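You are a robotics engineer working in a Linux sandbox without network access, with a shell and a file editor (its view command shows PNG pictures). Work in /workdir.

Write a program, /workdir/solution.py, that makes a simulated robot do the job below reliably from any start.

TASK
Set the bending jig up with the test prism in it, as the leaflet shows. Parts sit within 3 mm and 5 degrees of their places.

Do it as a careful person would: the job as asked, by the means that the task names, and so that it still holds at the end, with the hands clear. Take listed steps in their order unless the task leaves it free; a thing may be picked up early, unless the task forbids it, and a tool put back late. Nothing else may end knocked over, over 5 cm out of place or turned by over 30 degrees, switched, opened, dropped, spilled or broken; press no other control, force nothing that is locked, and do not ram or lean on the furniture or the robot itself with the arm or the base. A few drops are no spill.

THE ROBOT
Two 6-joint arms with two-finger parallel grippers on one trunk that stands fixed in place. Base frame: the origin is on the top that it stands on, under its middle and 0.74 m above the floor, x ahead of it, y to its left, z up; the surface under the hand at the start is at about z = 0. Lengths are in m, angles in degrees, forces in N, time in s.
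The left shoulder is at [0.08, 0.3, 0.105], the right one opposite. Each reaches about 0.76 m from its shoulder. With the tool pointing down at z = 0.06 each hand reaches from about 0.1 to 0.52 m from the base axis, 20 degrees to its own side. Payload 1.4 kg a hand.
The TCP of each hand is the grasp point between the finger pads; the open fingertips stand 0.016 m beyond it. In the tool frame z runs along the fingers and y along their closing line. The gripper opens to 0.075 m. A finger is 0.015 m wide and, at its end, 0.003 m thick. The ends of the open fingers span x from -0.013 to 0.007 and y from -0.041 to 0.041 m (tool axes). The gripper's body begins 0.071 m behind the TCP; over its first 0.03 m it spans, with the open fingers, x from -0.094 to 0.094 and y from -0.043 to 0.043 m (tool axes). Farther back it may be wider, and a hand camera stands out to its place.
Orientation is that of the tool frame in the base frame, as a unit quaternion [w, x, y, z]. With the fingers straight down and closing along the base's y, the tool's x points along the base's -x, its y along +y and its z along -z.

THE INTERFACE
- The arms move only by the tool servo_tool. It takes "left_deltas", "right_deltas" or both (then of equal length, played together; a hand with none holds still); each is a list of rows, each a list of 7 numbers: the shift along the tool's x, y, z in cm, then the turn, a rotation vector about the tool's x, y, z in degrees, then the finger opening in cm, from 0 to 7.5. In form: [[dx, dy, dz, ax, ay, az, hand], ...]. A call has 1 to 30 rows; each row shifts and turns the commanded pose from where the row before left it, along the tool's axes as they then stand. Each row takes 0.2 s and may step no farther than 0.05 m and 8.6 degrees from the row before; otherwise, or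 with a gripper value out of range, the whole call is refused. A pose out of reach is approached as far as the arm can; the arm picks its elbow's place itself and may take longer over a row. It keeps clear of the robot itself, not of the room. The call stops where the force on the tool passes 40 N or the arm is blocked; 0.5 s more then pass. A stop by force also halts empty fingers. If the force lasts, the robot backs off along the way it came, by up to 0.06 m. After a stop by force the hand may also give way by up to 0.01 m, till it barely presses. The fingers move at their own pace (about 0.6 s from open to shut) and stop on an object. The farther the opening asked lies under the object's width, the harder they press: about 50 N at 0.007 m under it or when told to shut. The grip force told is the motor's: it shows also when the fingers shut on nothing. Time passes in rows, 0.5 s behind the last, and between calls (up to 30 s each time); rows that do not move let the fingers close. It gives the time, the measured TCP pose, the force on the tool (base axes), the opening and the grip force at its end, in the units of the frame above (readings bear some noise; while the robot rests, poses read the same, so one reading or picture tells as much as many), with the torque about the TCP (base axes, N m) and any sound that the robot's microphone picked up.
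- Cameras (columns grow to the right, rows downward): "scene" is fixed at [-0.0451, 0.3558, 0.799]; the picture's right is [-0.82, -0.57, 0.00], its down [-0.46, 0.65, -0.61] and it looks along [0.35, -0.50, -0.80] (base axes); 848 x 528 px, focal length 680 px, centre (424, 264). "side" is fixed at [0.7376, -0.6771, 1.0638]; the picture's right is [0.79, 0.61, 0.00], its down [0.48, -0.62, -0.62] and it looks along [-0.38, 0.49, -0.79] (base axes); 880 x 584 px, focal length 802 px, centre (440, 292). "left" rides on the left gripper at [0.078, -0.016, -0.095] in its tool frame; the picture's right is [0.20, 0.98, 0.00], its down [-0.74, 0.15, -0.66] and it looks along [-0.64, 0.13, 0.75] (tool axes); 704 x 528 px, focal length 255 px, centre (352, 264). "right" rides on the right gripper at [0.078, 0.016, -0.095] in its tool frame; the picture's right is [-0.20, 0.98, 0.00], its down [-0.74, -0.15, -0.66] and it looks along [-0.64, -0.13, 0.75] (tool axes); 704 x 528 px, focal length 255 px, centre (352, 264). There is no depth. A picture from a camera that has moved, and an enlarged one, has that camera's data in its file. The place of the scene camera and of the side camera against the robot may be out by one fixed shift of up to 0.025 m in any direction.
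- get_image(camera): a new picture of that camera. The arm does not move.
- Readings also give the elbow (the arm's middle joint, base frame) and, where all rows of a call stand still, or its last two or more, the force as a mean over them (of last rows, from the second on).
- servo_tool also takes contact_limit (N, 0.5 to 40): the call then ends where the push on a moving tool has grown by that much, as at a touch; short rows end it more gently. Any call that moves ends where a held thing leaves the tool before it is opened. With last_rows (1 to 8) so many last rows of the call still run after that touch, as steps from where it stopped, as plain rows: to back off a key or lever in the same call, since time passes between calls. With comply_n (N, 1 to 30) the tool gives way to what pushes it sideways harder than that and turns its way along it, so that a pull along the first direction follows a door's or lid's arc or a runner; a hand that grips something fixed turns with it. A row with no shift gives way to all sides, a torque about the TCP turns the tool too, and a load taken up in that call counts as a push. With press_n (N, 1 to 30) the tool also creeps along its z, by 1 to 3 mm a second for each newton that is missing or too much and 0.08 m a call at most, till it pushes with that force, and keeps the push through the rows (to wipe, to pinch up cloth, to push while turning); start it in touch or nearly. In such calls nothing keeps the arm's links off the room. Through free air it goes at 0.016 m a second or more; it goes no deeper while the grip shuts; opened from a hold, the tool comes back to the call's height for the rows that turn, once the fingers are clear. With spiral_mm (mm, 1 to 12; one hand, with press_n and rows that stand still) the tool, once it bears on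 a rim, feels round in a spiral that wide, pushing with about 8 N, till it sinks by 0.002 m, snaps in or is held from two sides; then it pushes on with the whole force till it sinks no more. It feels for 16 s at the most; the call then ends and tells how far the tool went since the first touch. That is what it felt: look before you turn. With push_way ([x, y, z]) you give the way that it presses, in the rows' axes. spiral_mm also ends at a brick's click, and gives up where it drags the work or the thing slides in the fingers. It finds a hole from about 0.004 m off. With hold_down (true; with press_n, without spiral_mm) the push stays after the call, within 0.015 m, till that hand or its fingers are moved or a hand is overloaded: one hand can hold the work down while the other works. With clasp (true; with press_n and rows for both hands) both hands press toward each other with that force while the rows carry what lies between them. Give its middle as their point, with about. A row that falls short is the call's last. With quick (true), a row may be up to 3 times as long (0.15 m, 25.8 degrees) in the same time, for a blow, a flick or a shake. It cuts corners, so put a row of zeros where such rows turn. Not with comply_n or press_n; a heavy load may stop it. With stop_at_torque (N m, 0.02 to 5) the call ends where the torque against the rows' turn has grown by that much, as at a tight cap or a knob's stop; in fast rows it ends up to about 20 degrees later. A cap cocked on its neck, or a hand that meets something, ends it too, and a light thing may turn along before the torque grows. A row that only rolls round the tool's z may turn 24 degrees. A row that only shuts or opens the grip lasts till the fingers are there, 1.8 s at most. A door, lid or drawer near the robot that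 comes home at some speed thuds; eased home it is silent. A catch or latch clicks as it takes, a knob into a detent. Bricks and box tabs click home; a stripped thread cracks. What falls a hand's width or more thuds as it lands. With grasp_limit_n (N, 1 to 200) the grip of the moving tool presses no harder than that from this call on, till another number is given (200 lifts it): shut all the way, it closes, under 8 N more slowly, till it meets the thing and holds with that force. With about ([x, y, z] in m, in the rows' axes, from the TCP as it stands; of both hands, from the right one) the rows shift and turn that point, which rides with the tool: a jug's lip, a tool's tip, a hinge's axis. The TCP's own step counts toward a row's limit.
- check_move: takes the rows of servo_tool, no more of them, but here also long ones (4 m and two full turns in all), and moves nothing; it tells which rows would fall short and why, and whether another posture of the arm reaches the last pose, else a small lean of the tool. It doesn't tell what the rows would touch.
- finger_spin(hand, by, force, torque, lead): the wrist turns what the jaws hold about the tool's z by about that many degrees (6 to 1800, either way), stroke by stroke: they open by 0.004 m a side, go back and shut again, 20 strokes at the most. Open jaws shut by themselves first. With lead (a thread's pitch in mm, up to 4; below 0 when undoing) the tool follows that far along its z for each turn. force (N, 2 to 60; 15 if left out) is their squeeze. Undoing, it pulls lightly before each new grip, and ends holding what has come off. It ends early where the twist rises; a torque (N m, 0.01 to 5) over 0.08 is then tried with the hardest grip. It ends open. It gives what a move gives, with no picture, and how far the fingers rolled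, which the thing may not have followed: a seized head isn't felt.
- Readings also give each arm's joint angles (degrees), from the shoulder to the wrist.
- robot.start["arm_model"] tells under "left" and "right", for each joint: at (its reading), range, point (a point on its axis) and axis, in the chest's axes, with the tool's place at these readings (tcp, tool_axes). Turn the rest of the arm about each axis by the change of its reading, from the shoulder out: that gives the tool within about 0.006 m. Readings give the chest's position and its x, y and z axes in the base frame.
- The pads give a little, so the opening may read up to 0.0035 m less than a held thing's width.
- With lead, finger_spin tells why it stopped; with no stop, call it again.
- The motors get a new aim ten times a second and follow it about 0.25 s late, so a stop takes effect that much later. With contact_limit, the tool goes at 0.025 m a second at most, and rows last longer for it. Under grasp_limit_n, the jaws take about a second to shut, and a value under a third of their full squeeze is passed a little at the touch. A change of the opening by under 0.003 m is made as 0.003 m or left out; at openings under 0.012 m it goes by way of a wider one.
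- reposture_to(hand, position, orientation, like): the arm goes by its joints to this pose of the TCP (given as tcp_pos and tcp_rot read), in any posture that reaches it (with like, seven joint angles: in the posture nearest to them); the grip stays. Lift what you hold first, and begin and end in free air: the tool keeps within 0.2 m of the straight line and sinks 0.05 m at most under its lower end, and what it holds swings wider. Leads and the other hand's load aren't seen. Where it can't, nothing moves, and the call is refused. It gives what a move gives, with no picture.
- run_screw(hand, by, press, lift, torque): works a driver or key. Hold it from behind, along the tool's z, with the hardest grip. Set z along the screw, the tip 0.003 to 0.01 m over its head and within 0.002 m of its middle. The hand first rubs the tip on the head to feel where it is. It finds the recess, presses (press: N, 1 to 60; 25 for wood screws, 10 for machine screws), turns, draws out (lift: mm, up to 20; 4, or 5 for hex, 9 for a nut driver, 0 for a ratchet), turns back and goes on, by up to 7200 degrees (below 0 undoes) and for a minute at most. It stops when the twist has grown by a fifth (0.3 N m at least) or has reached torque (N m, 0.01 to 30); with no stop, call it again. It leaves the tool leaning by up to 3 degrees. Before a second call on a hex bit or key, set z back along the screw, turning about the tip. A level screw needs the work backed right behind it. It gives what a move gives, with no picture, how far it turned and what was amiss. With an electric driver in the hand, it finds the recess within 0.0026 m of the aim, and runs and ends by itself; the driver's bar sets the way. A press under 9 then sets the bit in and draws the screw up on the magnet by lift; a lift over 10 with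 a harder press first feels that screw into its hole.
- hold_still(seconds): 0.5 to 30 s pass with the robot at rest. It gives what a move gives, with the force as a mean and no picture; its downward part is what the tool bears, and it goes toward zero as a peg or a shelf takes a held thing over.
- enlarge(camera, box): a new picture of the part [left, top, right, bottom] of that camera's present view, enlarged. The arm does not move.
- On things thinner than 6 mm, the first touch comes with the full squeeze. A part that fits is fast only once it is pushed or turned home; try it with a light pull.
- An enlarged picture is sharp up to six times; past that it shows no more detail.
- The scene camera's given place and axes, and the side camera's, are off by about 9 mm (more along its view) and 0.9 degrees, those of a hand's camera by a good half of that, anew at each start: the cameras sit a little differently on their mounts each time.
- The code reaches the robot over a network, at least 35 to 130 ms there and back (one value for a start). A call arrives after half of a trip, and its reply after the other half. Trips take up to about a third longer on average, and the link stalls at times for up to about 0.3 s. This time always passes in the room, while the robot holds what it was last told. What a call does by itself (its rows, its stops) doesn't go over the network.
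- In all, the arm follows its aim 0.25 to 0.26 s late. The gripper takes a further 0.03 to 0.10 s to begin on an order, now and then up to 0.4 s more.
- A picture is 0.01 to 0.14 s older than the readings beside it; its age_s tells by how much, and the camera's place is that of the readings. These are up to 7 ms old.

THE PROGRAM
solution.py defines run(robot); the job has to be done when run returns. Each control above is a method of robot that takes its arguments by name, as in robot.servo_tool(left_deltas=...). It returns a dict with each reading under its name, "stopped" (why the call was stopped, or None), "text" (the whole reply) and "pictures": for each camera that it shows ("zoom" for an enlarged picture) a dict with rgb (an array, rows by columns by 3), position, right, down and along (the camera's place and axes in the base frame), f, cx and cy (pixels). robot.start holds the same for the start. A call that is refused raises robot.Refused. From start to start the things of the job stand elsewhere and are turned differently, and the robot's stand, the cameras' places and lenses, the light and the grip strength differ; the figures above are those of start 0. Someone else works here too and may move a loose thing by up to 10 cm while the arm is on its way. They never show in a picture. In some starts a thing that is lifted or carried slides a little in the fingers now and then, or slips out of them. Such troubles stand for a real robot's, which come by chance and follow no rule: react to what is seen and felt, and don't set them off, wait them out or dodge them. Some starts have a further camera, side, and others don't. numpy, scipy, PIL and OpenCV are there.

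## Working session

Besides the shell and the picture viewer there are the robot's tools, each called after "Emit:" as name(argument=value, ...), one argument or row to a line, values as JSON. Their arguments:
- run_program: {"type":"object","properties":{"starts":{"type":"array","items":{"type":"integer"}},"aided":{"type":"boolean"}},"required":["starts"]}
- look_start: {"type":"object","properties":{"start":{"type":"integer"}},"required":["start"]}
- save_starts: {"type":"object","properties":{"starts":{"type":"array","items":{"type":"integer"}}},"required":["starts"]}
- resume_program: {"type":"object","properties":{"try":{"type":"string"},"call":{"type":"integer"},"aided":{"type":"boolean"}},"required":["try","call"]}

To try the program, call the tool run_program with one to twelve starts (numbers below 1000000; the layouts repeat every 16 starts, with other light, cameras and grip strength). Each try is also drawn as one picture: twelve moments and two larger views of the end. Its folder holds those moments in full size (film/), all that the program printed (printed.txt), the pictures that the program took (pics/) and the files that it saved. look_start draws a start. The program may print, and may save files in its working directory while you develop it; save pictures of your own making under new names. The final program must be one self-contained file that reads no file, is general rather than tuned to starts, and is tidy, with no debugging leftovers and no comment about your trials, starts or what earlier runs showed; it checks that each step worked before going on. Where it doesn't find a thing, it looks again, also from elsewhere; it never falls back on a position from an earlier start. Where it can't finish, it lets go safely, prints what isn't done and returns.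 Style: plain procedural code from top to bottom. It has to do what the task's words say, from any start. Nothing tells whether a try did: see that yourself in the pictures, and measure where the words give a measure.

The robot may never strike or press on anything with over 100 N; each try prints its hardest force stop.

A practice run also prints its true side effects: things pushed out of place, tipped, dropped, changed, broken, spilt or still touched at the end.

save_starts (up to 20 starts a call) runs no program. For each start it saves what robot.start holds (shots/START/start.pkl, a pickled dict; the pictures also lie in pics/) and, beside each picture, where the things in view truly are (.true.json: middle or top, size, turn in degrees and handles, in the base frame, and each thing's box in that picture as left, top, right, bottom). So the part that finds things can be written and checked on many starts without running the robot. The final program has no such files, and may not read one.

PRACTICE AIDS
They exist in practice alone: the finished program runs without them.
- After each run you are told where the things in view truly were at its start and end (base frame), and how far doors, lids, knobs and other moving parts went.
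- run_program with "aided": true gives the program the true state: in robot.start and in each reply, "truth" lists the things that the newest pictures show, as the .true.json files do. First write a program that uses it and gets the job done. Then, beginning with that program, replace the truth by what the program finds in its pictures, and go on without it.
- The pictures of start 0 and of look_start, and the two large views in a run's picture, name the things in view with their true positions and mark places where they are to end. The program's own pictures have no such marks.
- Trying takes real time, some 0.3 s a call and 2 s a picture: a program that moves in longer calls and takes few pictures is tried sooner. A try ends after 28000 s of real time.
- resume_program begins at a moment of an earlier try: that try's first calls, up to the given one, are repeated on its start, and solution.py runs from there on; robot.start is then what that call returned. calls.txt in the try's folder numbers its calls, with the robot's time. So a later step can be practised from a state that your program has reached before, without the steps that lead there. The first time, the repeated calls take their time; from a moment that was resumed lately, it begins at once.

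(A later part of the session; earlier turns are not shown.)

```bash
cd /workdir && cat src/5_arm.py src/6_look.py
```

```text
# ---------------------------------------------------------------- moving the arms
# A link trails its command by the joint's friction and the gear's play, and sags by an amount that is
# learnt on the way. Moves end with the same run-up of all joints, so that they stick alike each time.

FRICTION = np.array([0.38, 0.63, 0.47, 0.38, 0.47, 0.44]) * DEG
RUN_UP = np.array([1.2, 1.8, 1.8, -1.6, 1.5, 1.3]) * DEG
GEAR_PLAY = np.array([0.13, 0.03, 0.02, 0.03, 0.07, 0.09]) * DEG
JOINT_SIGNS = {"left": np.array([-1, 1, 1, 1, -1, -1]), "right": np.ones(6)}
WIDE_OPEN = 75


def take_readings(reply):
    for hand, arm in arms.items():
        angles = (np.array(reply[hand + "_joint angles"])[[0, 1, 3, 4, 5, 6]] - [0, 0, 0, 0, 90, 0]) * DEG
        told = frame(R=Rotation.from_quat(np.roll(reply[hand + "_tcp_rot"], -1)).as_matrix())
        pose = blend(told, tool_pose(hand, angles * JOINT_SIGNS[hand]), 0.5)
        motors = joints_for(hand, frame(reply[hand + "_tcp_pos"], pose[:3, :3]))
        change = motors - arm.get("motors", motors)
        joints = np.clip(arm.get("joints", motors), motors - GEAR_PLAY, motors + GEAR_PLAY)
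        fade(SLOTS[hand][6:12], ARM_DOUBT[6:12], np.exp(-np.abs(change).max() / (25 * DEG)))
        arm.update(motors=motors, joints=joints, width=reply[hand + "_gripper_width"] / MM)


def forget_command(hand):
    arms[hand].update(command=arms[hand]["motors"], aim=arms[hand]["joints"], way=np.zeros(6), sag=np.zeros(6))


def follow(hand, path, least=0.3 * DEG):
    """Leads the arm's links through these joint angles, one row each; a joint with too little to do stays put."""
    arm = arms[hand]
    aim, way, command = arm["aim"], arm["way"], arm["command"]
    needed = np.abs(np.array(path) - aim).max(0) > least
    rows = []
    for joints in path:
        moving = needed & (((joints - aim) * way > 0) | (np.abs(joints - aim) > 0.15 * DEG))
        way, aim = np.where(moving, np.sign(joints - aim), way), np.where(moving, joints, aim)
        before = tool_pose(hand, command)
        command = np.where(moving, np.clip(aim + arm["sag"] + way * FRICTION, LOWEST - DEG, HIGHEST + DEG), command)
        step = inverse(before) @ tool_pose(hand, command)
        rows.append([*(step[:3, 3] * 100), *(turn_vector(step[:3, :3]) / DEG), arm["opening"] / 10])
    for first in range(0, len(rows), 30):
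        try:
            reply = rig["robot"].servo_tool(**{hand + "_deltas": np.array(rows[first:first + 30]).tolist()})
            take_readings(reply)
            trouble = reply["stopped"]
            if "out of reach" in reply["text"]:
                arm["adrift"] = True
                trouble = trouble or needed.any() and "its way is out of reach"
        except rig["robot"].Refused as refusal:
            trouble = str(refusal)
        if trouble:
            forget_command(hand)
            raise Mishap(f"the {hand} arm was stopped: {trouble}")
    arm.update(command=command, aim=aim, way=way)


def learn_sag(hand, gain=0.8):
    """To be called after a move through free air; a command that the robot has cut short is taken up anew."""
    arm = arms[hand]
    if arm.pop("adrift", False):
        forget_command(hand)
    elif np.abs(arm["aim"] - arm["joints"]).max() > 9 * DEG:
        forget_command(hand)
        raise Mishap(f"the {hand} arm did not get to its place")
    arm["sag"] = arm["sag"] + gain * (arm["aim"] - arm["joints"])


def eased(count):
    shares = np.linspace(0, 1, count + 1)[1:]
    return shares ** 2 * (3 - 2 * shares)


def paced(hand, joints_at, step):
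    """Rows along a way, given as joint angles for shares from 0 to 1, that start and end gently."""
    poses = [tool_pose(hand, joints_at(share)) for share in np.linspace(0, 1, 13)]
    pace = 12 * np.max([gap(A, B) for A, B in zip(poses, poses[1:])], 0) / [step, 160 * DEG * step]
    return [joints_at(share) for share in eased(int(1.5 * pace.max()) + 2)]


def swing_through(hand, corners, gain=0.8):
    """Turns the joints from one set of angles to the next, and runs up to the last."""
    start = corners[-1] - RUN_UP
    corners = [arms[hand]["aim"], *corners[:-1], start]
    path = [joints for a, b in zip(corners, corners[1:]) if np.abs(a - b).max() > 0.1 * DEG
            for joints in paced(hand, lambda share: a + share * (b - a), 36 * MM)]
    follow(hand, path + [start + share * RUN_UP for share in (0, *eased(5))])
    arms[hand]["joints"] = arms[hand]["motors"] - np.sign(RUN_UP) * GEAR_PLAY
    learn_sag(hand, gain)


def line_up(hand, goal, points, tolerance):
    """Brings the tool to a pose close by, till some points in its frame stand right as seen from above."""
    joints = joints_to(hand, goal)
    if joint_room(joints) < 0:
        raise Mishap(f"the {hand} arm can't reach that far")
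    for gain in (0.7, 0.5, 0.5, 0.4, 0.4):
        miss = moved(true_tool(hand), points) - moved(goal, points)
        if np.linalg.norm(miss[:, :2], axis=1).max() < tolerance and -3.5 * MM < miss[:, 2].mean() < 7 * MM:
            return
        swing_through(hand, [joints], gain)


def shift_height(hand, change, step=12 * MM, aside=(0, 0)):
    """Moves the tool up or down, straight or a little aside, by at most `step` in a row."""
    start = true_tool(hand, arms[hand]["aim"])
    path = paced(hand, lambda share: joints_to(hand, frame(share * np.array([*aside, change])) @ start), step)
    follow(hand, [np.clip(joints, LOWEST, HIGHEST) for joints in path], (0.12 if any(aside) else 0.3) * DEG)


def held_up(hand):
    """How far the tool stays above its aim."""
    return true_tool(hand)[2, 3] - true_tool(hand, arms[hand]["aim"])[2, 3]


def set_fingers(hand, opening):
    arms[hand]["opening"] = opening
    follow(hand, [arms[hand]["aim"]] * 3)


# ---------------------------------------------------------------- looking

MOUNTS = {"left": frame((0.078, -0.016, -0.0945), turn(np.array([-34.31, -27.97, 74.7]) * DEG)),
          "right": frame((0.078, 0.016, -0.095), turn(np.array([-29.48, -36.21, 96.83]) * DEG))}
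SEARCH_STEP = {"base": 5, "board": 5, "leaflet": 9, "prism": 4, "crosshead": 4, "pad": 3, "roller": 3, "column": 3}
# The ways in which each thing can rest on the table, the usual one first.
RESTS = {"leaflet": [spun(2, -90)], "base": [np.eye(4)], "board": [np.eye(4)], "prism": [shifted(0, 0, 20)],
         "roller": [shifted(0, 0, 5) @ spun(0, 90)], "column": [shifted(0, 0, 7) @ spun(0, 90), shifted(0, 0, 55)],
         "crosshead": [shifted(0, 0, z) @ spun(0, tilt) for z, tilt in ((0, 0), (15.5, 90), (39, 180))],
         "pad": [shifted(0, 0, z) @ spun(0, tilt) for z, tilt in ((0, 0), (17, 90), (5.5, 43), (22, 180))]}
TABLE_MIDDLE, TABLE_REACH = np.array([0.36, 0, 0]), (0.32, 0.58)
BACK_OF_TABLE = np.array([0.68, 0, 0]), (0.2, 0.35)
NEARBY = (0.14, 0.14)
FOUND = 0.5


def least_score(name):
    """The score from which a thing on the table counts as seen; bright steel stands out little there."""
    return 0.4 if kind(name) in RODS else FOUND


def links_model(hand):
    """A rough shape of an arm as it stands."""
    model = empty_model()
    pan, shoulder = arms[hand]["joints"][:2]
    elbow = ROOT[hand] + about(2, pan) @ [0.02 + UPPER_ARM * np.sin(shoulder), 0, UPPER_ARM * np.cos(shoulder)]
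    wrist = moved(true_tool(hand), -WRIST_TO_TCP) + WRIST_LINK * UP
    cube = np.array(list(product((-40, 40), repeat=3)))
    for a, b in ((ROOT[hand], elbow), (elbow, wrist)):
        add_hull(model, np.vstack([a / MM + cube, b / MM + cube]))
    return model


def as_picture(shot, camera):
    u, _, v = np.linalg.svd(np.stack([shot["right"], shot["down"], shot["along"]], 1))
    picture = {key: shot[key] for key in ("rgb", "f", "cx", "cy")}
    picture.update(camera=camera, given=frame(shot["position"], u @ v))
    if camera in HANDS:
        picture.update(joints=arms[camera]["joints"], fingers=finger_model(round(arms[camera]["width"])))
    else:
        picture["arms"] = [body for hand in HANDS for body in (
            (links_model(hand), np.eye(4)), (hand_model(WIDE_OPEN), true_tool(hand)))]
    return picture


def shoot(camera, focus=None):
    """A new picture, enlarged to show the points of the world in `focus` if that is given."""
    if focus is not None:
        lens = rig["robot"].start["pictures"][camera]
        size = np.array(lens["rgb"].shape[1::-1])
        spots = np.clip(pixels(lens, moved(inverse(camera_pose(as_picture(lens, camera))), focus)), 0, size)
        half = size * np.clip((np.ptp(spots, axis=0) / size).max() + 0.08, 0.3 if camera in HANDS else 0.2, 1) / 2
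        if half[0] < 0.42 * size[0]:
            middle = np.clip((spots.min(0) + spots.max(0)) / 2, half, size - half)
            box = np.round([*(middle - half), *(middle + half)]).astype(int).tolist()
            return as_picture(rig["robot"].enlarge(camera=camera, box=box)["pictures"]["zoom"], camera)
    return as_picture(rig["robot"].get_image(camera=camera)["pictures"][camera], camera)


def screens_for(picture, names):
    """All that may hide the named things, in the camera's frame."""
    back = inverse(camera_pose(picture))
    screens = [(model, back @ pose) for model, pose in obstacles(names) + picture.get("arms", [])]
    if picture["camera"] in HANDS:
        screens.append((picture["fingers"], inverse(arms[picture["camera"]]["mount"])))
    return screens


def best_fit(picture, model, expected, doubt, screens, starts, enough=0.6):
    """Fits a model from one start after the other, till one does well."""
    best = None
    for start in starts:
        result = fit(picture, model, expected, doubt, screens, start, (4, 2.5, 1.5, 0.8, 0.5))
        if best is None or worth(result) > worth(best):
            best = result
        if best["score"] > enough:
            break
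    return fit(picture, model, expected, doubt, screens, best["pose"], (0.5, 0.3))


def scattered(model, expected, doubt, count):
    """The expected pose, and others such as the doubt allows."""
    draws = np.random.default_rng(0).normal(size=(count, 6)) * np.linspace(0, 1.5, count)[:, None] ** 0.5
    return (twisted(expected, change, model["middle"]) for change in draws @ np.linalg.cholesky(doubt).T)


def doubt_about(local, pivot, shifts, turns):
    """The doubt of a pose that may be out by so many mm and degrees along the axes it is given in."""
    R = local[:3, :3].T
    slopes = np.block([[R, R @ np.cross(moved(local, pivot), np.eye(3))], [0 * R, R]])
    return (slopes * np.concatenate([np.array(shifts) * MM, np.array(turns) * DEG]) ** 2) @ slopes.T


def calibrate_camera(hand):
    """Finds how the hand's camera sits by looking at the fingers."""
    picture = shoot(hand, moved(true_tool(hand), MM * np.array(list(product((-30, 8), (-52, 52), (-20, 18))))))
    model, expected = picture["fingers"], inverse(MOUNTS[hand])
    doubt = doubt_about(expected, model["middle"], (5, 5, 5), (0.35, 0.35, 0.35))
    result = best_fit(picture, model, expected, doubt, [], scattered(model, expected, doubt, 14), 0.75)
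    if result["score"] > FOUND:
        arms[hand]["mount"] = inverse(result["pose"])
    return result["score"] > FOUND


def merit_of(name, picture, result, screens):
    """How surely a fit shows the thing: by its edges, its surface and the share of it that is in view.

    A loose part that is mostly hidden counts little, as the edge of what hides it may pass for its own.
    """
    if kind(name) in RODS:
        surface = 1.7 * gloss_match(picture, model_of(name), result["pose"], screens)
    else:
        surface = 0.45 + 0.8 * colour_match(picture, camera_pose(picture), model_of(name), result["pose"], screens)
    return worth(result) * min(1, surface) * (min(1, result["share"] / 0.6) if name in LOOSE_PARTS else 1)


def is_ruled_out(name, place):
    """Whether a part has been given up twice at this place since it was last in a hand."""
    return sum(np.linalg.norm(place - other) < 15 * MM for other in last_places.get(name, [])) > 1


def candidates(name, picture, rests, centre, reach):
    """Places at the centre's height where the picture may show a thing, the best first, each with its merit."""
    model, camera, screens = model_of(name), camera_pose(picture), screens_for(picture, [name])
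    back = inverse(camera)
    others = obstacles([name, "leaflet"] + [other for other in things if things[other]["on"] in (name, *HANDS)])
    entries = []
    for pose in search(picture, camera, screens, model, rests, centre, reach, SEARCH_STEP[kind(name)] * MM):
        if clearance([(model, pose)], others) > -15 * MM and not is_ruled_out(name, moved(pose, model["middle"])):
            doubt = doubt_about(frame(R=pose[:3, :3]), np.zeros(3), (8, 8, 10), (2, 2, 6))
            result = fit(picture, model, back @ pose, doubt, screens, back @ pose, (4, 2.5, 1.5, 1))
            merit = merit_of(name, picture, result, screens)
            entries.append({"merit": merit, "pose": pose, "seen": result["pose"], "picture": picture})
    return sorted(entries, key=lambda entry: -entry["merit"])


def better(first, second):
    """The second of two fits only where it does clearly better."""
    return second if worth(second) > worth(first) + 0.035 else first


def sight(name, picture, starts=None, least_share=0.0):
    """Looks for a thing on the table about where it is expected, and learns from it."""
    riders = ["prism"] if name == "base" and is_fitted("prism") else []
    model = {**model_of(name), "riders": [(model_of(other), things[other]["local"]) for other in riders]}
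    screens = screens_for(picture, [name, *riders])
    expected, _, doubt = expectation(name, picture, belief["mean"])
    if visible_edges(picture, model, expected, screens)[2] < least_share:
        return False
    result = best_fit(picture, model, expected, doubt, screens, starts or [expected])
    blur = np.sqrt(np.trace(doubt[:3, :3]))
    if not starts and (result["score"] < 0.62 or blur > 6 * MM):
        pose = pose_of(name)
        rests = [spun(2, yaw) @ frame((0, 0, pose[2, 3]), pose[:3, :3]) for yaw in (-10, -5, 0, 5, 10)]
        near = candidates(name, picture, rests, pose[:3, 3] * [1, 1, 0], (2 * blur + 12 * MM,) * 2)
        starts = [entry["seen"] for entry in near[:2]]
    doubt = doubt + 100 * MODEL_DOUBT
    result = better(result, best_fit(picture, model, expected, doubt, screens, starts or [result["pose"]], 1))
    change = twist(expected, result["pose"], model["middle"])
    if result["score"] < least_score(name) or result["count"] < 50 or change @ np.linalg.solve(doubt, change) > 50:
        return False
    learn(name, picture, result)
    return True


def adopt(name, entry):
    """Takes a candidate for the thing's new place, if it stands a closer look."""
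    before = things.get(name), belief["mean"].copy(), belief["doubt"].copy()
    put_on_table(name, entry["pose"])
    if sight(name, entry["picture"], [entry["seen"]]):
        return True
    things[name], belief["mean"], belief["doubt"] = before
    if not things[name]:
        del things[name]
    return False


def turned(spot, rest, turns):
    return [spot @ spun(2, yaw) @ rest for yaw in turns]


def yaws_of(name, rest, step):
    """The turns on the table at which a thing looks different in this rest."""
    level = abs(rest[2, 2]) > 0.9999
    spans = {"board": 360, "pad": 1, "column": 1} if level else {"crosshead": 360, "pad": 360}
    span = spans.get(kind(name), 180)
    return range(-44, 45, 4) if name == "leaflet" else range(-(span // 2), span - span // 2, step)


def turned_rests(name, count=1):
    """The first so many of a thing's rests, each turned in all the ways that look different."""
    before = frame(R=pose_of(name)[:3, :3]) if name in things else np.eye(4)
    return [pose for rest in RESTS[kind(name)][:count]
            for pose in turned(before, rest, yaws_of(name, rest, 20 if name == "pad" else 6))]


def seek(name, picture, rests, centre, reach):
    """Searches a part of the table for a thing, and checks the likely places in enlarged pictures."""
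    model, checked = model_of(name), []
    for entry in candidates(name, picture, rests, centre * [1, 1, 0], reach)[:4]:
        place = moved(entry["pose"], model["middle"])
        if entry["merit"] < 0.65 * least_score(name) or any(np.linalg.norm(place - other) < 15 * MM for other in checked):
            continue
        checked.append(place)
        if entry["merit"] < 0.68 or len(rests) > 60 or kind(name) == "pad":
            close = shoot(picture["camera"], box_around(place, model["radius"] + 15 * MM))
            entry = max([{"merit": 0}] + candidates(name, close, rests, entry["pose"][:3, 3] * [1, 1, 0], (0.025, 0.025)),
                        key=lambda other: other["merit"])
        if entry["merit"] > least_score(name) and adopt(name, entry):
            return True
    return False


def sight_or_seek(name, picture):
    """Looks for the base or the board where it is expected, and else as far round as it may have been moved."""
    return sight(name, picture) or seek(name, shoot(picture["camera"]), turned_rests(name), pose_of(name)[:3, 3], NEARBY)


def refit(name, picture, shifts, turns, tries, enough=0.7):
    """Fits a thing that may be out by so many mm and degrees along the axes of what it rides on."""
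    model, local = model_of(name), things[name]["local"]
    expected = inverse(camera_pose(picture)) @ pose_of(name)
    pivot = model["middle"] - (0 if things[name]["on"] in HANDS else local[:3, :3].T @ moved(local, model["middle"]))
    doubt = doubt_about(local, pivot, shifts, turns)
    result = best_fit(picture, model, expected, doubt, screens_for(picture, [name]),
                      scattered(model, expected, doubt, tries), enough)
    return {**result, "local": local @ inverse(expected) @ result["pose"]}


def accept(name, result, least=FOUND):
    if result["score"] > least and result["count"] >= 20:
        things[name].update(local=result["local"], seen=True)
    return things[name]["local"] is result["local"]


def measure(name, picture, least=FOUND):
    """Measures how a part sits in its holder or seat."""
    return accept(name, refit(name, picture, (1.8, 1.8, 1.2), (2.5, 2.5, 2.5), 12), least)


def measure_held(name, picture):
    """Measures how a part sits in the fingers; it may have slid or swung between them.

    One that its seat all but hides counts as unmoved, unless it shows up clearly elsewhere.
    """
    best = refit(name, picture, (3, 0.4, 3), (0.6, 4, 0.6), 4)
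    sunk = best["share"] < 0.35
    for _ in range(3):
        wide = refit(name, picture, (7, 0.4, 9), (0.6, 12, 0.6), 40, 1)
        if better(best, wide) is best or sunk and worth(wide) < 0.73:
            break
        best = wide
        accept(name, best)
    return accept(name, best) or sunk


def box_around(point, half):
    return point + half * np.array(list(product((-1, 1), repeat=3)))
```

```bash
cd /workdir && cat src/7_plan.py
```

```text
# ---------------------------------------------------------------- planning

def spins(step):
    return [spun(2, angle) for angle in range(0, 360, step)]


def grasps(width, opening, heights, depths, tilts, offsets=(0,), cost=0, roll=0, across=-1):
    """Tool poses in a part's frame, with the width gripped, the opening to come with, and a cost.

    The pads meet the part at a height and an offset from its origin, so far beyond the TCP (depth) and along
    the tool's x (across).
    """
    return [{"width": width, "opening": opening, "cost": cost + abs(offset) / 25, "firm": True,
             "grasp": shifted(offset, 0, height) @ spun(1, -tilt) @ frame(R=DOWN) @ spun(2, roll)
             @ shifted(-across, 0, -depth)}
            for offset, height, depth, tilt in product(offsets, heights, depths, tilts)]


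def makeshift(place, entries):
    """Grasps that are moved to another place on the part, and serve only to turn it on the table."""
    return [{**entry, "grasp": place @ entry["grasp"], "firm": False} for entry in entries]


# The dearer grasps are for rods that lie on a flat or close beside something, and for parts that have
# toppled. A pad that has turned over is first stood on its rim, and turned the rest of the way with a second
# hold. A crosshead on its side is righted by its boss; to get at that, it may first be turned round as it lies.
GRASPS = {"roller": grasps(10, 24, (0, 5), (10.5, 12.5), range(70, 141, 10))
          + grasps(10, 18, (-10, 0, 10), (13,), range(70, 121, 10), cost=2)
          + grasps(10, 22, (-24, 24), (13,), range(70, 111, 10), cost=2.5)
          + grasps(64, 75, (0,), (12.5,), (90,), cost=3, roll=90, across=4),
          "column": grasps(14, 40, (24, 36), (9, 12), range(0, 71, 10))
          + grasps(14, 28, (10, 24, 38), (13.5,), range(50, 111, 10), cost=1),
          "prism": grasps(40, 64, (-2,), (9,), range(-30, 41, 5)),
          "crosshead": grasps(31, 56, (21,), (9,), range(-30, 46, 5), (0, 24))
          + makeshift(spun(2, 90), grasps(29, 35, (36.5,), (10,), (-48, -42), cost=2, across=-5))
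          + [entry for side in (90, -90) for entry in makeshift(
              shifted(0, 0, 19.5) @ spun(0, side), grasps(39, 52, (0,), (10.5,), range(-20, 41, 10), cost=8))],
          "pad": grasps(34, 58, (15,), (9,), range(-50, 71, 10))
          + grasps(34, 58, (12,), (13,), (45, 50, 143), cost=1)}
ROD_TURNS = [flip @ spin for flip in (np.eye(4), spun(0, 180)) for spin in spins(10)]
# For each kind of part, in mm: the slack allowed in taking it, how far above its seat it comes free and is
# safely guided, and how far the soft arm may aim below it to press it home. Then its main axis, and the
# turns that leave it as it is.
PARTS = {"roller": {"slack": 2, "entry": 18, "guided": 7, "press": 7, "axis": 2, "turns": ROD_TURNS},
         "column": {"slack": 4, "entry": 22, "guided": 6, "press": 7, "axis": 2, "turns": ROD_TURNS},
         "prism": {"slack": 5, "entry": 12, "guided": 4, "press": 7, "axis": 0,
                   "turns": [spun(0, roll) @ spin for roll in range(0, 360, 90) for spin in spins(180)]},
         "crosshead": {"slack": 4, "entry": 48, "guided": 7, "press": 6, "axis": 0, "turns": spins(180)},
         "pad": {"slack": 2.5, "entry": 9, "guided": 6, "press": 3.5, "axis": 2, "turns": spins(10)}}
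SPOTS = [frame((x, y, 0)) for x, y in product(np.arange(0.17, 0.54, 0.045), np.arange(-0.36, 0.37, 0.045))]
FAR = 30 * MM
SLIDE = 18 * MM
PARKED = np.array([-15, 90, 78, 0]) * DEG
# The room to be left in the joints and round the hand, when a grasp is chosen and when it is a given.
WIDE_MARGINS, NARROW_MARGINS = (3 * DEG, 0.8 * MM), (1.5 * DEG, -1 * MM)


def distances_to(model, points):
    """How far each point is from the model, up to FAR; below 0 inside it."""
    near = ((points > model["low"] - FAR) & (points < model["high"] + FAR)).all(1)
    distances = np.full(len(points), FAR)
    if near.any():
        beyond = points[near] @ model["planes"][:, :3].T + model["planes"][:, 3]
        distances[near] = np.maximum.reduceat(beyond, model["first_planes"], 1).min(1)
    return distances


def clearance(bodies, others):
    """The least gap between some (model, pose) pairs and others, up to FAR; below 0 where they overlap."""
    least = FAR
    for (a, A), (b, B) in product(bodies, others):
        if np.linalg.norm(moved(A, a["middle"]) - moved(B, b["middle"])) < a["radius"] + b["radius"] + FAR:
            T = inverse(B) @ A
            least = min(least, distances_to(b, moved(T, a["probes"])).min(),
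                        distances_to(a, moved(inverse(T), b["probes"])).min())
    return least


def lowest(bodies):
    return min(moved(pose, model["corners"])[:, 2].min() for model, pose in bodies)


def height_to_clear(name, pose, tool):
    """How far the tool must rise for its fingertips to be well above a part."""
    top = moved(pose, model_of(name)["corners"])[:, 2].max()
    return max(top - moved(tool, 16 * MM * UP)[2] + 12 * MM, 25 * MM)


def height_to_free(name):
    """How far a part must rise to be well out of its seat or holder."""
    return max(PARTS[kind(name)]["entry"] + 12, 32) * MM


def strain(hand, tool, rise, least_room):
    """How awkward it is for the arm to hold the tool so, and so much higher.

    It is infinite if the arm can't, or if the wrist would come too near the mast or the other arm.
    """
    joints, wrist = joints_to(hand, tool), moved(tool, -WRIST_TO_TCP)[:2]
    room = joint_room(joints)
    if room > least_room:
        room = min(room, joint_room(joints_to(hand, raised(tool, rise))))
    if room < least_room or np.linalg.norm(wrist) < 0.13 or np.linalg.norm(wrist - ROOT[other_hand(hand)][:2]) < 0.168:
        return np.inf
    return ((np.arccos(min(-tool[2, 2], 1)) / (40 * DEG)) ** 2 + max(0, 1.25 - room / (8 * DEG)) ** 2
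            + 0.3 * (joints[5] / (100 * DEG)) ** 2 + max(0, 2 - joints[2] / (25 * DEG)) ** 2)


def wear(name, hand, tool):
    """The cost of coming back to a tool pose that has been tried for a part, so that other ways get their turn."""
    gaps = [gap(tool, pose) for other, pose in tried_poses.get(name, []) if other == hand]
    return 0.4 * sum(distance < 20 * MM and angle < 8 * DEG for distance, angle in gaps)


def release_opening(width):
    return min(width + 12, WIDE_OPEN)


def best_turn(name, pose, hold, opening, bound, margins):
    """The cheapest of a part's like poses at which it can be taken or left with this hold, and the cost."""
    least_room, least_gap = margins
    options = []
    for like in PARTS[kind(name)]["turns"]:
        tool = pose @ like @ hold["grasp"]
        if tool[2, 2] < -0.3:
            rise = max(height_to_clear(name, pose, tool), height_to_free(name))
            cost = strain(hold["hand"], tool, rise, least_room)
            if cost < bound:
                options.append((cost + wear(name, hold["hand"], tool), rise, pose @ like))
    best, others = (bound, None), obstacles([name])
    for cost, rise, like in sorted(options, key=lambda option: option[0]):
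        if cost >= best[0]:
            break
        room, tool = FAR, like @ hold["grasp"]
        for height in (0, rise / 3, rise):
            body = [(hand_model(opening), raised(tool, height))]
            room = min(room, lowest(body), clearance(body, others + [(model_of(name), pose)])) if room > least_gap else room
        cost += max(0, 1.6 - room / (2.5 * MM)) ** 2
        if room > least_gap and cost < best[0] and clearance([(hand_model(hold["width"]), tool)], others) > least_gap / 2:
            best = cost, like
    return best


def all_holds(name, firm=True):
    return [{**grasp, "hand": hand} for grasp in GRASPS[kind(name)] for hand in HANDS if grasp["firm"] == firm]


def best_hold(name, holds, take=None, put=None, margins=WIDE_MARGINS):
    """The cheapest of some holds to take a part at one pose and put it at another, or None."""
    best = {"cost": 14.0}
    for hold in holds:
        plan = dict(hold)
        for step, pose, opening in (("put", put, release_opening(hold["width"])), ("take", take, hold["opening"])):
            if pose is not None:
                more, plan[step] = best_turn(name, pose, hold, opening, best["cost"] - plan["cost"], margins)
                if plan[step] is None:
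                    break
                plan["cost"] += more
        else:
            best = plan
    return best if "hand" in best else None


def plan_take(name, goals):
    """How to take a part, if possible so that the same hold brings it to one of the goals; or None."""
    pose = pose_of(name)
    plans = chain((best_hold(name, all_holds(name), pose, goal) for goal in goals),
                  (best_hold(name, all_holds(name, firm), pose, margins=margins)
                   for firm, margins in product((True, False), (WIDE_MARGINS, NARROW_MARGINS))))
    return next(filter(None, plans), None)


def plan_put(hand, name, goal):
    """How the hand can put a part at a goal, as it holds it now, or None."""
    hold = {"hand": hand, "grasp": inverse(things[name]["local"]), "width": arms[hand]["grip"], "opening": 0, "cost": 0}
    return best_hold(name, [hold], put=goal, margins=NARROW_MARGINS)


def plan_lay_aside(hand, name, goals):
    """Where on the table to leave a held part, if possible so that a hand can take it on to one of the goals.

    It is left in its usual rest; if the hold doesn't allow that, in its second, or else as it hangs in the fingers.
    """
    onward = [(goal, [hold for hold in all_holds(name) if best_hold(name, [hold], put=goal)]) for goal in goals]
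    others, near = obstacles([name]), (pose_of(name)[:3, 3] + goals[0][:3, 3]) / 2
    hanging, fingers = frame(R=pose_of(name)[:3, :3]), hand_model(release_opening(arms[hand]["grip"]))
    depth = lowest([(model_of(name), hanging), (fingers, hanging @ inverse(things[name]["local"]))])
    for rest in RESTS[kind(name)][:2] + [raised(hanging, MM - depth)]:
        options = []
        for spot in sorted(SPOTS, key=lambda spot: np.linalg.norm(spot[:3, 3] - near)):
            for pose in turned(spot, rest, yaws_of(name, rest, 30)):
                plan = clearance([(model_of(name), pose)], others) > 25 * MM and plan_put(hand, name, pose)
                if plan:
                    sequels = filter(None, (best_hold(name, holds, pose, goal) for goal, holds in onward))
                    options.append((plan["cost"] + next(sequels, {"cost": 100})["cost"], plan["put"]))
            if any(cost < 2 + len(options) / 15 for cost, _ in options):
                break
        if options:
            return min(options, key=lambda option: option[0])[1]
        onward.append((None, all_holds(name, firm=False)))
    raise Mishap(f"there is no free spot for the {name}")


def tilted(hand, tool, degrees):
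    """The tool with its fingers tilted away from the arm's foot."""
    outward = unit((tool[:3, 3] - ROOT[hand]) * [1, 1, 0])
    return frame(tool[:3, 3], turn(np.cross(outward, UP) * degrees * DEG) @ tool[:3, :3])


def lifted(hand, tool, height):
    """Joint angles for the tool so much higher, and tilted as far as the wrist needs; or None."""
    for tilt in range(0, 61, 3):
        joints = joints_to(hand, tilted(hand, raised(tool, height), tilt))
        if joint_room(joints) > 0.5 * DEG:
            return joints
    return None


def hand_bodies(hand, tool, slide=0.0):
    """The hand and what it holds; the latter also as it would hang after sliding down so far."""
    return ([(hand_model(round(max(arms[hand]["width"], arms[hand]["opening"]))), tool)]
            + [(model_of(name), raised(tool @ things[name]["local"], -drop)) for name in held_by(hand) for drop in {0, slide}])


def travel(hand, goal):
    """Takes the tool to a pose by the lowest free way: up, across and down, if need be with the arm drawn in.

    Lifting doesn't get it away from tall things, so there it keeps about the room that its ends leave.
    """
    tall = obstacles([name for name in things if name != "leaflet"])
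    low = obstacles(held_by(hand) + ["leaflet"])[1:]
    tools, floor = (true_tool(hand), goal), 50 * MM if held_by(hand) else 135 * MM
    tall_spare = min(14 * MM, *(clearance(hand_bodies(hand, tool), tall) - 8 * MM for tool in tools))

    def is_free(corners, spare=14 * MM, floor=floor, slide=0.0):
        for a, b in zip(corners, corners[1:]):
            for share in np.linspace(0, 1, int(np.abs(b - a).max() / (2.5 * DEG)) + 2):
                bodies = hand_bodies(hand, true_tool(hand, a + share * (b - a)), slide)
                if lowest(bodies) < floor - slide or clearance(bodies, low) < spare or clearance(bodies, tall) < tall_spare:
                    return False
        return True

    ends = []
    for tool in tools:
        spare = min(clearance(hand_bodies(hand, tool), low), 8 * MM) - 2 * MM
        tops = [(height, lifted(hand, tool, height * MM)) for height in (0, 15, 35, 60, 90, 120, 160, 200)]
        ends.append([(height, top) for height, top in tops
                     if top is not None and is_free([top, top]) and is_free([joints_to(hand, tool), top], spare, -1)])
    ways = sorted(product(*ends), key=lambda pair: pair[0][0] + pair[1][0])
    for slide, drawn_in, ((_, a), (height, b)) in product((SLIDE, 0), (False, True), ways):
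        corners = [a, np.array([(a[0] + b[0]) / 2, *PARKED, (a[5] + b[5]) / 2]), b] if drawn_in else [a, b]
        if is_free(corners, slide=slide):
            swing_through(hand, corners + [joints_to(hand, goal)] * bool(height))
            return
    raise Mishap(f"there is no free way for the {hand} arm")


def park_pose(hand):
    return true_tool(hand, np.array([np.pi / 2 if hand == "left" else -np.pi / 2, *PARKED, 0]))


def park(hand):
    if gap(true_tool(hand), park_pose(hand))[0] > 30 * MM:
        travel(hand, park_pose(hand))


def turn_to(hand):
    """Gets the other arm out of this one's way."""
    park(other_hand(hand))


def view_pose(hand, point, roll=0):
    """A free pose from which the hand's camera looks down on a point, and its cost."""
    best, others = (np.inf, None), obstacles()
    for tilt, spin in product(range(10, 56, 15), (0, 30, -30, 60, -60)):
        pan = np.arctan2(*(point - ROOT[hand])[1::-1])
        tool = tilted(hand, frame(point, about(2, pan + (roll + spin) * DEG) @ DOWN), tilt)
        tool = tool @ frame((0, 0, (0.175 - point[2]) / tool[2, 2]))
        cost = strain(hand, tool, 0, WIDE_MARGINS[0]) + abs(spin) / 30
        if cost < best[0] and clearance(hand_bodies(hand, tool), others) > 20 * MM:
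            best = cost, tool
    return best


def view(point, hands=HANDS, roll=0):
    """A picture of a point's surroundings by the hand that gets there more easily, or None."""
    hand = min(hands, key=lambda hand: np.linalg.norm(point - ROOT[hand]))
    tool = view_pose(hand, point, roll)[1]
    if tool is None:
        return None
    try:
        turn_to(hand)
        travel(hand, tool)
    except Mishap as mishap:
        print(f"Looking from elsewhere, as {mishap}.")
        return None
    return shoot(hand)
```

```bash
cd /workdir && cat src/8_job.py
```

```text
# ---------------------------------------------------------------- finding the things

ON_BOARD = {"roller 1": shifted(20, 0, 21) @ spun(0, 90), "roller 2": shifted(75, 0, 21) @ spun(0, 90),
            "column 1": shifted(-60, 35, 63), "column 2": shifted(-60, -35, 63)}
SEATS = {"roller": [shifted(x, 0, 35) @ spun(0, 90) for x in (50, -50)], "prism": [shifted(0, 0, 60)],
         "column": [shifted(0, y, 73) for y in (58, -58)],
         "crosshead": [shifted(0, 0, 80) @ spun(2, 90)], "pad": [shifted(0, 0, 31)]}
VIEW_POINTS = [np.array([x, y, 0]) for y, x in product((0.13, 0.4, -0.13, -0.4), (0.24, 0.46))]
VIEW_REACH = (0.2, 0.2)
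LEDGES = {"board": (8, 19), "base": (18, 32, 48)}
seats = {}


def fixed_cameras():
    return [camera for camera in FIXED_CAMERAS if camera in rig["robot"].start["pictures"]]


def lookouts(near):
    """Pictures from one place after the other, each with the part of the table to search in it."""
    for hand in HANDS:
        if np.linalg.norm(true_tool(hand)[:2, 3] - near[:2]) < 0.1:
            yield shoot(hand), near, NEARBY
    yield view(near), near, NEARBY
    for hand in HANDS:
        park(hand)
    for camera in fixed_cameras():
        yield shoot(camera), TABLE_MIDDLE, TABLE_REACH
    for hand, roll in product(HANDS, (-50, 50)):
        yield view(near, [hand], roll), near, NEARBY
    for point in sorted(VIEW_POINTS, key=lambda point: np.linalg.norm(point - near)):
        yield view(point), point, VIEW_REACH


def is_borne(name):
    """Whether a part could stay where it seems to lie: sunk into nothing, with things under it round its middle."""
    model, pose, others = model_of(name), pose_of(name), obstacles([name, "leaflet"])
    points = moved(raised(pose, -5 * MM), model["probes"])
    gaps = np.min([points[:, 2]] + [distances_to(other, moved(inverse(place), points)) for other, place in others], 0)
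    feet = points[gaps < 0] - moved(pose, model["middle"])
    return ((feet @ circle(8).T).max(0, initial=-1).min() > -8 * MM
            and min(lowest([(model, pose)]), clearance([(model, pose)], others)) > -4 * MM)


def places_on(on, name, picture):
    """Where a picture may show a part on a support, and whether that is in a holder or seat, or on or against it."""
    yield from ((local, True) for support, local in homes(name) if support == on)
    for height in LEDGES.get(on, ()):
        entries = candidates(name, picture, turned_rests(name, 2), pose_of(on)[:3, 3] + height * MM * UP, NEARBY)
        for entry in entries[:2]:
            if entry["merit"] > 0.2:
                yield inverse(pose_of(on)) @ camera_pose(picture) @ entry["seen"], False


def settle(name, picture, leeway):
    """Fits a part about where it is thought to be on its support, and tells how surely it is there."""
    result = refit(name, picture, [4 * leeway] * 3, [7 * leeway] * 3, 16, 1)
    things[name]["local"] = result["local"]
    return merit_of(name, picture, result, screens_for(picture, [name]))


def seek_on_supports(name, picture):
    """Searches a hand's picture for a part on the board or on the jig, and checks it in an enlarged one."""
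    best = FOUND, None
    supports = [on for on in ("board", "base") if sight(on, picture, least_share=0.1)]
    for on in supports + ["crosshead"] * (name == "pad" and "base" in supports):
        for local, at_home in places_on(on, name, picture):
            things[name] = {"on": on, "local": local}
            merit = settle(name, picture, 0.4 if at_home and kind(name) in RODS else 1)
            if merit > best[0] and (at_home or is_borne(name)):
                best = merit, things[name]
            del things[name]
    if best[1]:
        things[name] = best[1]
        if settle(name, shoot(picture["camera"], moved(pose_of(name), model_of(name)["corners"])), 0.4) < FOUND:
            del things[name]
    return name in things


def find(name):
    """Finds a thing whose place is not known, looking from one place after the other."""
    places = [TABLE_MIDDLE] + [place for place in last_places.get(name, []) if not is_ruled_out(name, place)]
    near = pose_of(name)[:3, 3] if name in things else places[-1]
    for picture, centre, reach in lookouts(near):
        if picture and (name in ORDER and picture["camera"] in HANDS and seek_on_supports(name, picture)
                        or seek(name, picture, turned_rests(name, 4), centre, reach)):
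            return
    last_places[name] = [near]
    raise Mishap(f"the {name} can't be found")


def notice(picture, centre, reach):
    """Takes in a picture: the big things once more, and in a part of the table those not yet found."""
    for name in (BIG_THINGS + LOOSE_PARTS) * bool(picture):
        if name not in things:
            seek(name, picture, turned_rests(name), *(BACK_OF_TABLE if name == "leaflet" else (centre, reach)))
        elif name in BIG_THINGS:
            sight(name, picture, least_share=0.3)


def start_up(robot):
    """Lifts the hands off the table's things, finds how their cameras sit, and parks them."""
    rig["robot"] = robot
    start_belief()
    things.clear()
    arms.update({hand: {"opening": WIDE_OPEN, "mount": MOUNTS[hand]} for hand in HANDS})
    take_readings(robot.start)
    for hand in HANDS:
        forget_command(hand)
    for hand in HANDS:
        swing_through(hand, [lifted(hand, true_tool(hand), rise * MM) for rise in (25, 70)])
        calibrated = calibrate_camera(hand)
        if calibrated:
            notice(shoot(hand), true_tool(hand)[:3, 3], VIEW_REACH)
        park(hand)
        if not calibrated and not calibrate_camera(hand):
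            raise Mishap(f"the {hand} camera does not show the fingers")


def survey():
    """Finds all the things, and ties the cameras and both arms together by looks at the base and the board."""
    for camera in fixed_cameras():
        notice(shoot(camera), TABLE_MIDDLE, TABLE_REACH)
    for point in VIEW_POINTS:
        if any(name not in things for name in ("base", "board") + LOOSE_PARTS):
            notice(view(point), point, VIEW_REACH)
    for name, hands, roll in [*product(["base"], (["left"], ["right"]), (-35, 35)), ("board", HANDS, 0)]:
        if name not in things:
            find(name)
        picture = view(pose_of(name)[:3, 3], hands, roll)
        if picture and not sight_or_seek(name, picture):
            find(name)
        elif picture and "leaflet" in things:
            sight("leaflet", picture, least_share=0.3)
        elif picture:
            seek("leaflet", picture, turned_rests("leaflet"), *BACK_OF_TABLE)
    things.update({name: {"on": "board", "local": local} for name, local in ON_BOARD.items()})


def allot_seats():
    """Gives each part its seat; the first of two twins gets the one farther from the arm beside the board."""
    foot = moved(inverse(pose_of("base")), ROOT["left" if pose_of("board")[1, 3] > 0 else "right"])
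    for name in ORDER:
        choice = sorted(SEATS[kind(name)], key=lambda seat: -np.linalg.norm(seat[:3, 3] - foot))
        seats[name] = choice[name.endswith("2")]


# ---------------------------------------------------------------- taking and setting down

def support_of(name):
    return "crosshead" if name == "pad" else "base"


def is_seated(name):
    axis, local, seat = PARTS[kind(name)]["axis"], things[name]["local"], seats[name]
    return (things[name]["on"] == support_of(name) and "seen" in things[name] and gap(seat, local)[0] < 2.7 * MM
            and abs(seat[:3, axis] @ local[:3, axis]) > np.cos(4.5 * DEG))


def homes(name):
    """A part's seat, its holder, and its twin's seat while that is empty, as (support, pose on it) pairs."""
    twins = [other for other in ORDER if other != name and kind(other) == kind(name) and not is_fitted(other)]
    return ([(support_of(name), seats[name])] + [("board", ON_BOARD[name]) for _ in range(name in ON_BOARD)]
            + [("base", seats[twin]) for twin in twins])


def stations(name):
    """A part's seat, then its other homes from which a hand can bring it there; as (support, pose in the world)."""
    (on, seat), *others = [(on, pose_of(on) @ local) for on, local in homes(name)]
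    yield on, seat
    yield from ((on, pose) for on, pose in others if best_hold(name, all_holds(name), pose, seat))


def sight_support(hand, on, picture):
    """Makes sure of where the base, the board or the fitted crosshead is."""
    if things[on]["on"] != "table":
        sight(things[on]["on"], picture)
        if not measure(on, picture):
            raise Mishap(f"the {on} can't be made out")
    elif not sight(on, picture):
        if not sight_or_seek(on, shoot(hand)):
            find(on)
        raise Mishap(f"the {on} was not seen where it had been")


def look_at(hand, name):
    """Measures a part that lies before the hand."""
    on = things[name]["on"]
    corners = moved(pose_of(name), model_of(name)["corners"])
    picture = shoot(hand, np.vstack([corners, box_around(corners.mean(0), 40 * MM if on == "table" else 55 * MM)]))
    if on == "table":
        seen = sight(name, picture)
    else:
        sight_support(hand, on, picture)
        seen = measure(name, picture)
    if not seen:
        lose(name)
        raise Mishap(f"the {name} is not where it should be")


def in_fingers(hand):
    return abs(arms[hand]["width"] - arms[hand]["grip"] + 1) < 4


def check_hold(hand, name):
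    if not in_fingers(hand):
        raise Mishap(f"the {name} is not in the fingers")


def take(name):
    """Grips a part, if possible so that the hand can bring it to one of its stations, and lifts it clear."""
    plan = plan_take(name, (pose for _, pose in stations(name)))
    if not plan:
        lose(name)
        raise Mishap(f"no hand can take the {name} where it seems to lie")
    hand, planned = plan["hand"], plan["take"] @ plan["grasp"]
    grasp, rise = inverse(pose_of(name)) @ planned, height_to_clear(name, pose_of(name), planned)
    slack = min(PARTS[kind(name)]["slack"], (plan["opening"] - plan["width"]) / 2.8) * MM
    tips = MM * np.array([[0, side * max(15, plan["width"] / 2), 12] for side in (1, -1)])

    def tool_by_sight():
        look_at(hand, name)
        distance, angle = gap(pose_of(name) @ grasp, planned)
        if distance > 20 * MM or angle > 10 * DEG:
            raise Mishap(f"the {name} lies elsewhere than thought")
        return pose_of(name) @ grasp

    tried_poses.setdefault(name, []).append((hand, planned))
    turn_to(hand)
    arms[hand].update(opening=plan["opening"], grip=plan["width"])
    travel(hand, true_tool(hand, lifted(hand, planned, rise + 10 * MM)))
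    tool = tool_by_sight()
    if is_seated(name):
        return
    for leeway in (1, 1.15, 1.3):
        line_up(hand, raised(tool, rise), tips, 0.55 * slack)
        shift_height(hand, tool[2, 3] - true_tool(hand)[2, 3] + 0.4 * slack)
        tool = tool_by_sight()
        for _ in range(3):
            if 0.5 * slack < true_tool(hand)[2, 3] - tool[2, 3] and held_up(hand) < 9 * MM:
                shift_height(hand, tool[2, 3] - true_tool(hand)[2, 3])
        if np.abs(moved(inverse(tool) @ true_tool(hand), tips) - tips).max() < leeway * slack:
            break
        shift_height(hand, rise)
    else:
        raise Mishap(f"the fingers don't get to the {name}")
    offset = (inverse(true_tool(hand)) @ tool)[:3, 3] * [1, 0, 1]
    set_fingers(hand, 0)
    things[name] = {"on": hand, "local": frame(offset) @ inverse(plan["grasp"]), "firm": plan["firm"], "tries": 0}
    check_hold(hand, name)
    last_places[name] = []
    shift_height(hand, height_to_free(name), 8 * MM)
    learn_sag(hand)
    look_at_held(hand, name)


def look_at_held(hand, name, on=None, around=np.zeros((0, 3))):
    """Measures a held part, and in the same picture the support that lies under it, if one is named."""
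    check_hold(hand, name)
    corners = moved(pose_of(name), model_of(name)["corners"])
    picture = shoot(hand, np.vstack([corners, corners - SLIDE * UP, around]))
    if on:
        sight_support(hand, on, picture)
    if not (measure_held(name, picture) or measure_held(name, shoot(hand))):
        raise Mishap(f"the {name} can't be made out in the fingers")


def look_at_seat(hand, name, on, seat):
    """The pose of a held part on the support of its seat."""
    look_at_held(hand, name, on, box_around(moved(pose_of(on), seat[:3, 3] * [1, 1, 0] + 35 * MM * UP), 45 * MM))
    return inverse(pose_of(on)) @ pose_of(name)


def lower(hand, name, level, press):
    """Lowers a held part in short steps till it is at this height, or holds the tool so far above its aim."""
    for _ in range(16):
        left = pose_of(name)[2, 3] - level
        if left < 1.2 * MM or held_up(hand) > press:
            return
        shift_height(hand, -min(left + 1.5 * MM, press + 2.5 * MM - held_up(hand)), 5 * MM)


def centre_crosshead(hand, seat):
    """Eases the held crosshead toward the middle of the play that its columns have."""
    for _ in range(4):
        goal = pose_of("base") @ seat
        miss = (pose_of("crosshead") - goal)[:2, 3]
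        if np.linalg.norm(miss) < 1.5 * MM:
            return
        shift_height(hand, held_up(hand) + 6 * MM, 5 * MM, -0.6 * miss)
        lower(hand, "crosshead", goal[2, 3], 4 * MM)
        look_at_seat(hand, "crosshead", "base", seat)


def let_go(hand, name):
    set_fingers(hand, release_opening(arms[hand]["grip"]))
    shift_height(hand, height_to_clear(name, pose_of(name), true_tool(hand)), 10 * MM)
    learn_sag(hand)
    look_at(hand, name)


def set_in(hand, name, on, seat):
    """Brings a held part over a seat, lines it up by sight, lowers it till it sits, and lets go."""
    part, planned = PARTS[kind(name)], things[name]["local"]
    corners = model_of(name)["corners"]
    corners = corners[moved(seat, corners)[:, 2] < moved(seat, corners)[:, 2].min() + 12 * MM]

    def tool_at(height):
        return raised(pose_of(on) @ seat @ inverse(things[name]["local"]), height)

    tried_poses[name].append((hand, tool_at(0)))
    travel(hand, tool_at(height_to_free(name)))
    for look in range(6):
        miss = moved(look_at_seat(hand, name, on, seat), corners) - moved(seat, corners)
        distance, angle = gap(inverse(things[name]["local"]), inverse(planned))
        if distance > 6 * MM or angle > 6 * DEG:
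            raise Mishap(f"the {name} has slid in the fingers")
        if look and np.linalg.norm(miss[:, :2], axis=1).max() < (1.1 + 0.1 * look) * MM:
            break
        line_up(hand, tool_at((part["entry"] + 5) * MM), moved(things[name]["local"], corners), 0.9 * MM)
    else:
        raise Mishap(f"the {name} can't be lined up with its seat")
    for press, enough in ((part["press"], 2.5), (1.8 * part["press"], part["guided"])):
        lower(hand, name, (pose_of(on) @ seat)[2, 3], press * MM)
        height = (look_at_seat(hand, name, on, seat)[2, 3] - seat[2, 3]) / MM
        if height < enough:
            if name == "crosshead":
                centre_crosshead(hand, seat)
            things[name] = {"on": on, "local": seat}
            let_go(hand, name)
            return
        if held_up(hand) > part["press"] * MM and abs(height - part["entry"]) < 2:
            break
    raise Mishap(f"the {name} does not go home")


def lay_aside(hand, name):
    """Leaves a held part on the table; one that can't stay as it is left there has to be found anew."""
    spot = plan_lay_aside(hand, name, [pose for _, pose in stations(name)])
    travel(hand, raised(spot @ inverse(things[name]["local"]), height_to_free(name)))
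    look_at_held(hand, name)
    lower(hand, name, spot[2, 3] - 6 * MM, 7 * MM)
    put_on_table(name, spot, PLACE_DOUBT / 8)
    let_go(hand, name)
    if not any(np.isclose(spot[2, 3], rest[2, 3]) for rest in RESTS[kind(name)]):
        lose(name)


def set_down(hand, name):
    """Lowers a part that is held in an unknown way till it rests, right where it is, and lets go."""
    if arms[hand]["width"] > 3:
        for _ in range(3):
            lower(hand, name, 0, 4 * MM)
    lose(name)
    set_fingers(hand, release_opening(max(arms[hand]["grip"], round(arms[hand]["width"]))))


def get_clear(name):
    """After a mishap: notes a part that has left its hold, and lifts the hands out of the work."""
    for hand in HANDS:
        if name in held_by(hand) and not in_fingers(hand):
            set_down(hand, name)
        others = obstacles(held_by(hand))
        for height in np.arange(0, 80, 10) * MM:
            bodies = hand_bodies(hand, raised(true_tool(hand, arms[hand]["aim"]), height))
            if clearance(bodies, others) > 10 * MM and lowest(bodies) > 25 * MM:
                break
        if height:
            shift_height(hand, height, 8 * MM)


# ---------------------------------------------------------------- the job

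def put(name):
    """Puts a held part in the first station that the hand can reach, or else on the table.

    After three tries at its seat, or from a makeshift hold, it is put elsewhere, to be taken anew.
    """
    hand, tries = things[name]["on"], things[name]["tries"]
    things[name]["tries"] += 1
    if tries:
        look_at_held(hand, name)
    for on, pose in islice(stations(name), tries // 3, None if things[name]["firm"] else 0):
        plan = plan_put(hand, name, pose)
        if plan:
            set_in(hand, name, on, inverse(pose_of(on)) @ plan["put"])
            return
    lay_aside(hand, name)


def advance(name):
    """Takes the step that the part's state calls for."""
    if name not in things:
        find(name)
    elif is_seated(name):
        things[name]["fitted"] = True
    elif things[name]["on"] in HANDS:
        put(name)
    else:
        take(name)


def persist(name, step, done, patience):
    """Repeats a step of the work on a part till it is done or keeps failing alike; tells whether it is done."""
    mishaps = []
    for _ in range(patience):
        if done(name) or len(mishaps) > 4 and len(set(mishaps[-5:])) == 1:
            break
        try:
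            if mishaps:
                get_clear(name)
            step(name)
            mishaps = []
        except Mishap as mishap:
            print(f"Trying again, as {mishap}.")
            mishaps.append(str(mishap))
    return done(name)


def is_down(name):
    return name not in things or things[name]["on"] not in HANDS


def give_up(name):
    """Puts a held part away, or failing that sets it down right where it is."""
    if not persist(name, put, is_down, 6):
        set_down(things[name]["on"], name)
        get_clear(name)


def go_away(hand):
    try:
        park(hand)
    except Mishap as mishap:
        print(f"The {hand} hand is not parked, as {mishap}.")


def run(robot):
    try:
        start_up(robot)
        survey()
        allot_seats()
        for name in ORDER:
            if not persist(name, advance, is_fitted, 24):
                give_up(name)
                break
    except Mishap as mishap:
        print(f"Stopping, as {mishap}.")
    for hand in HANDS:
        go_away(hand)
    missing = [name for name in ORDER if not is_fitted(name)]
    print("Not fitted: " + ", ".join(missing) + "." if missing else "The jig is set up.")
```

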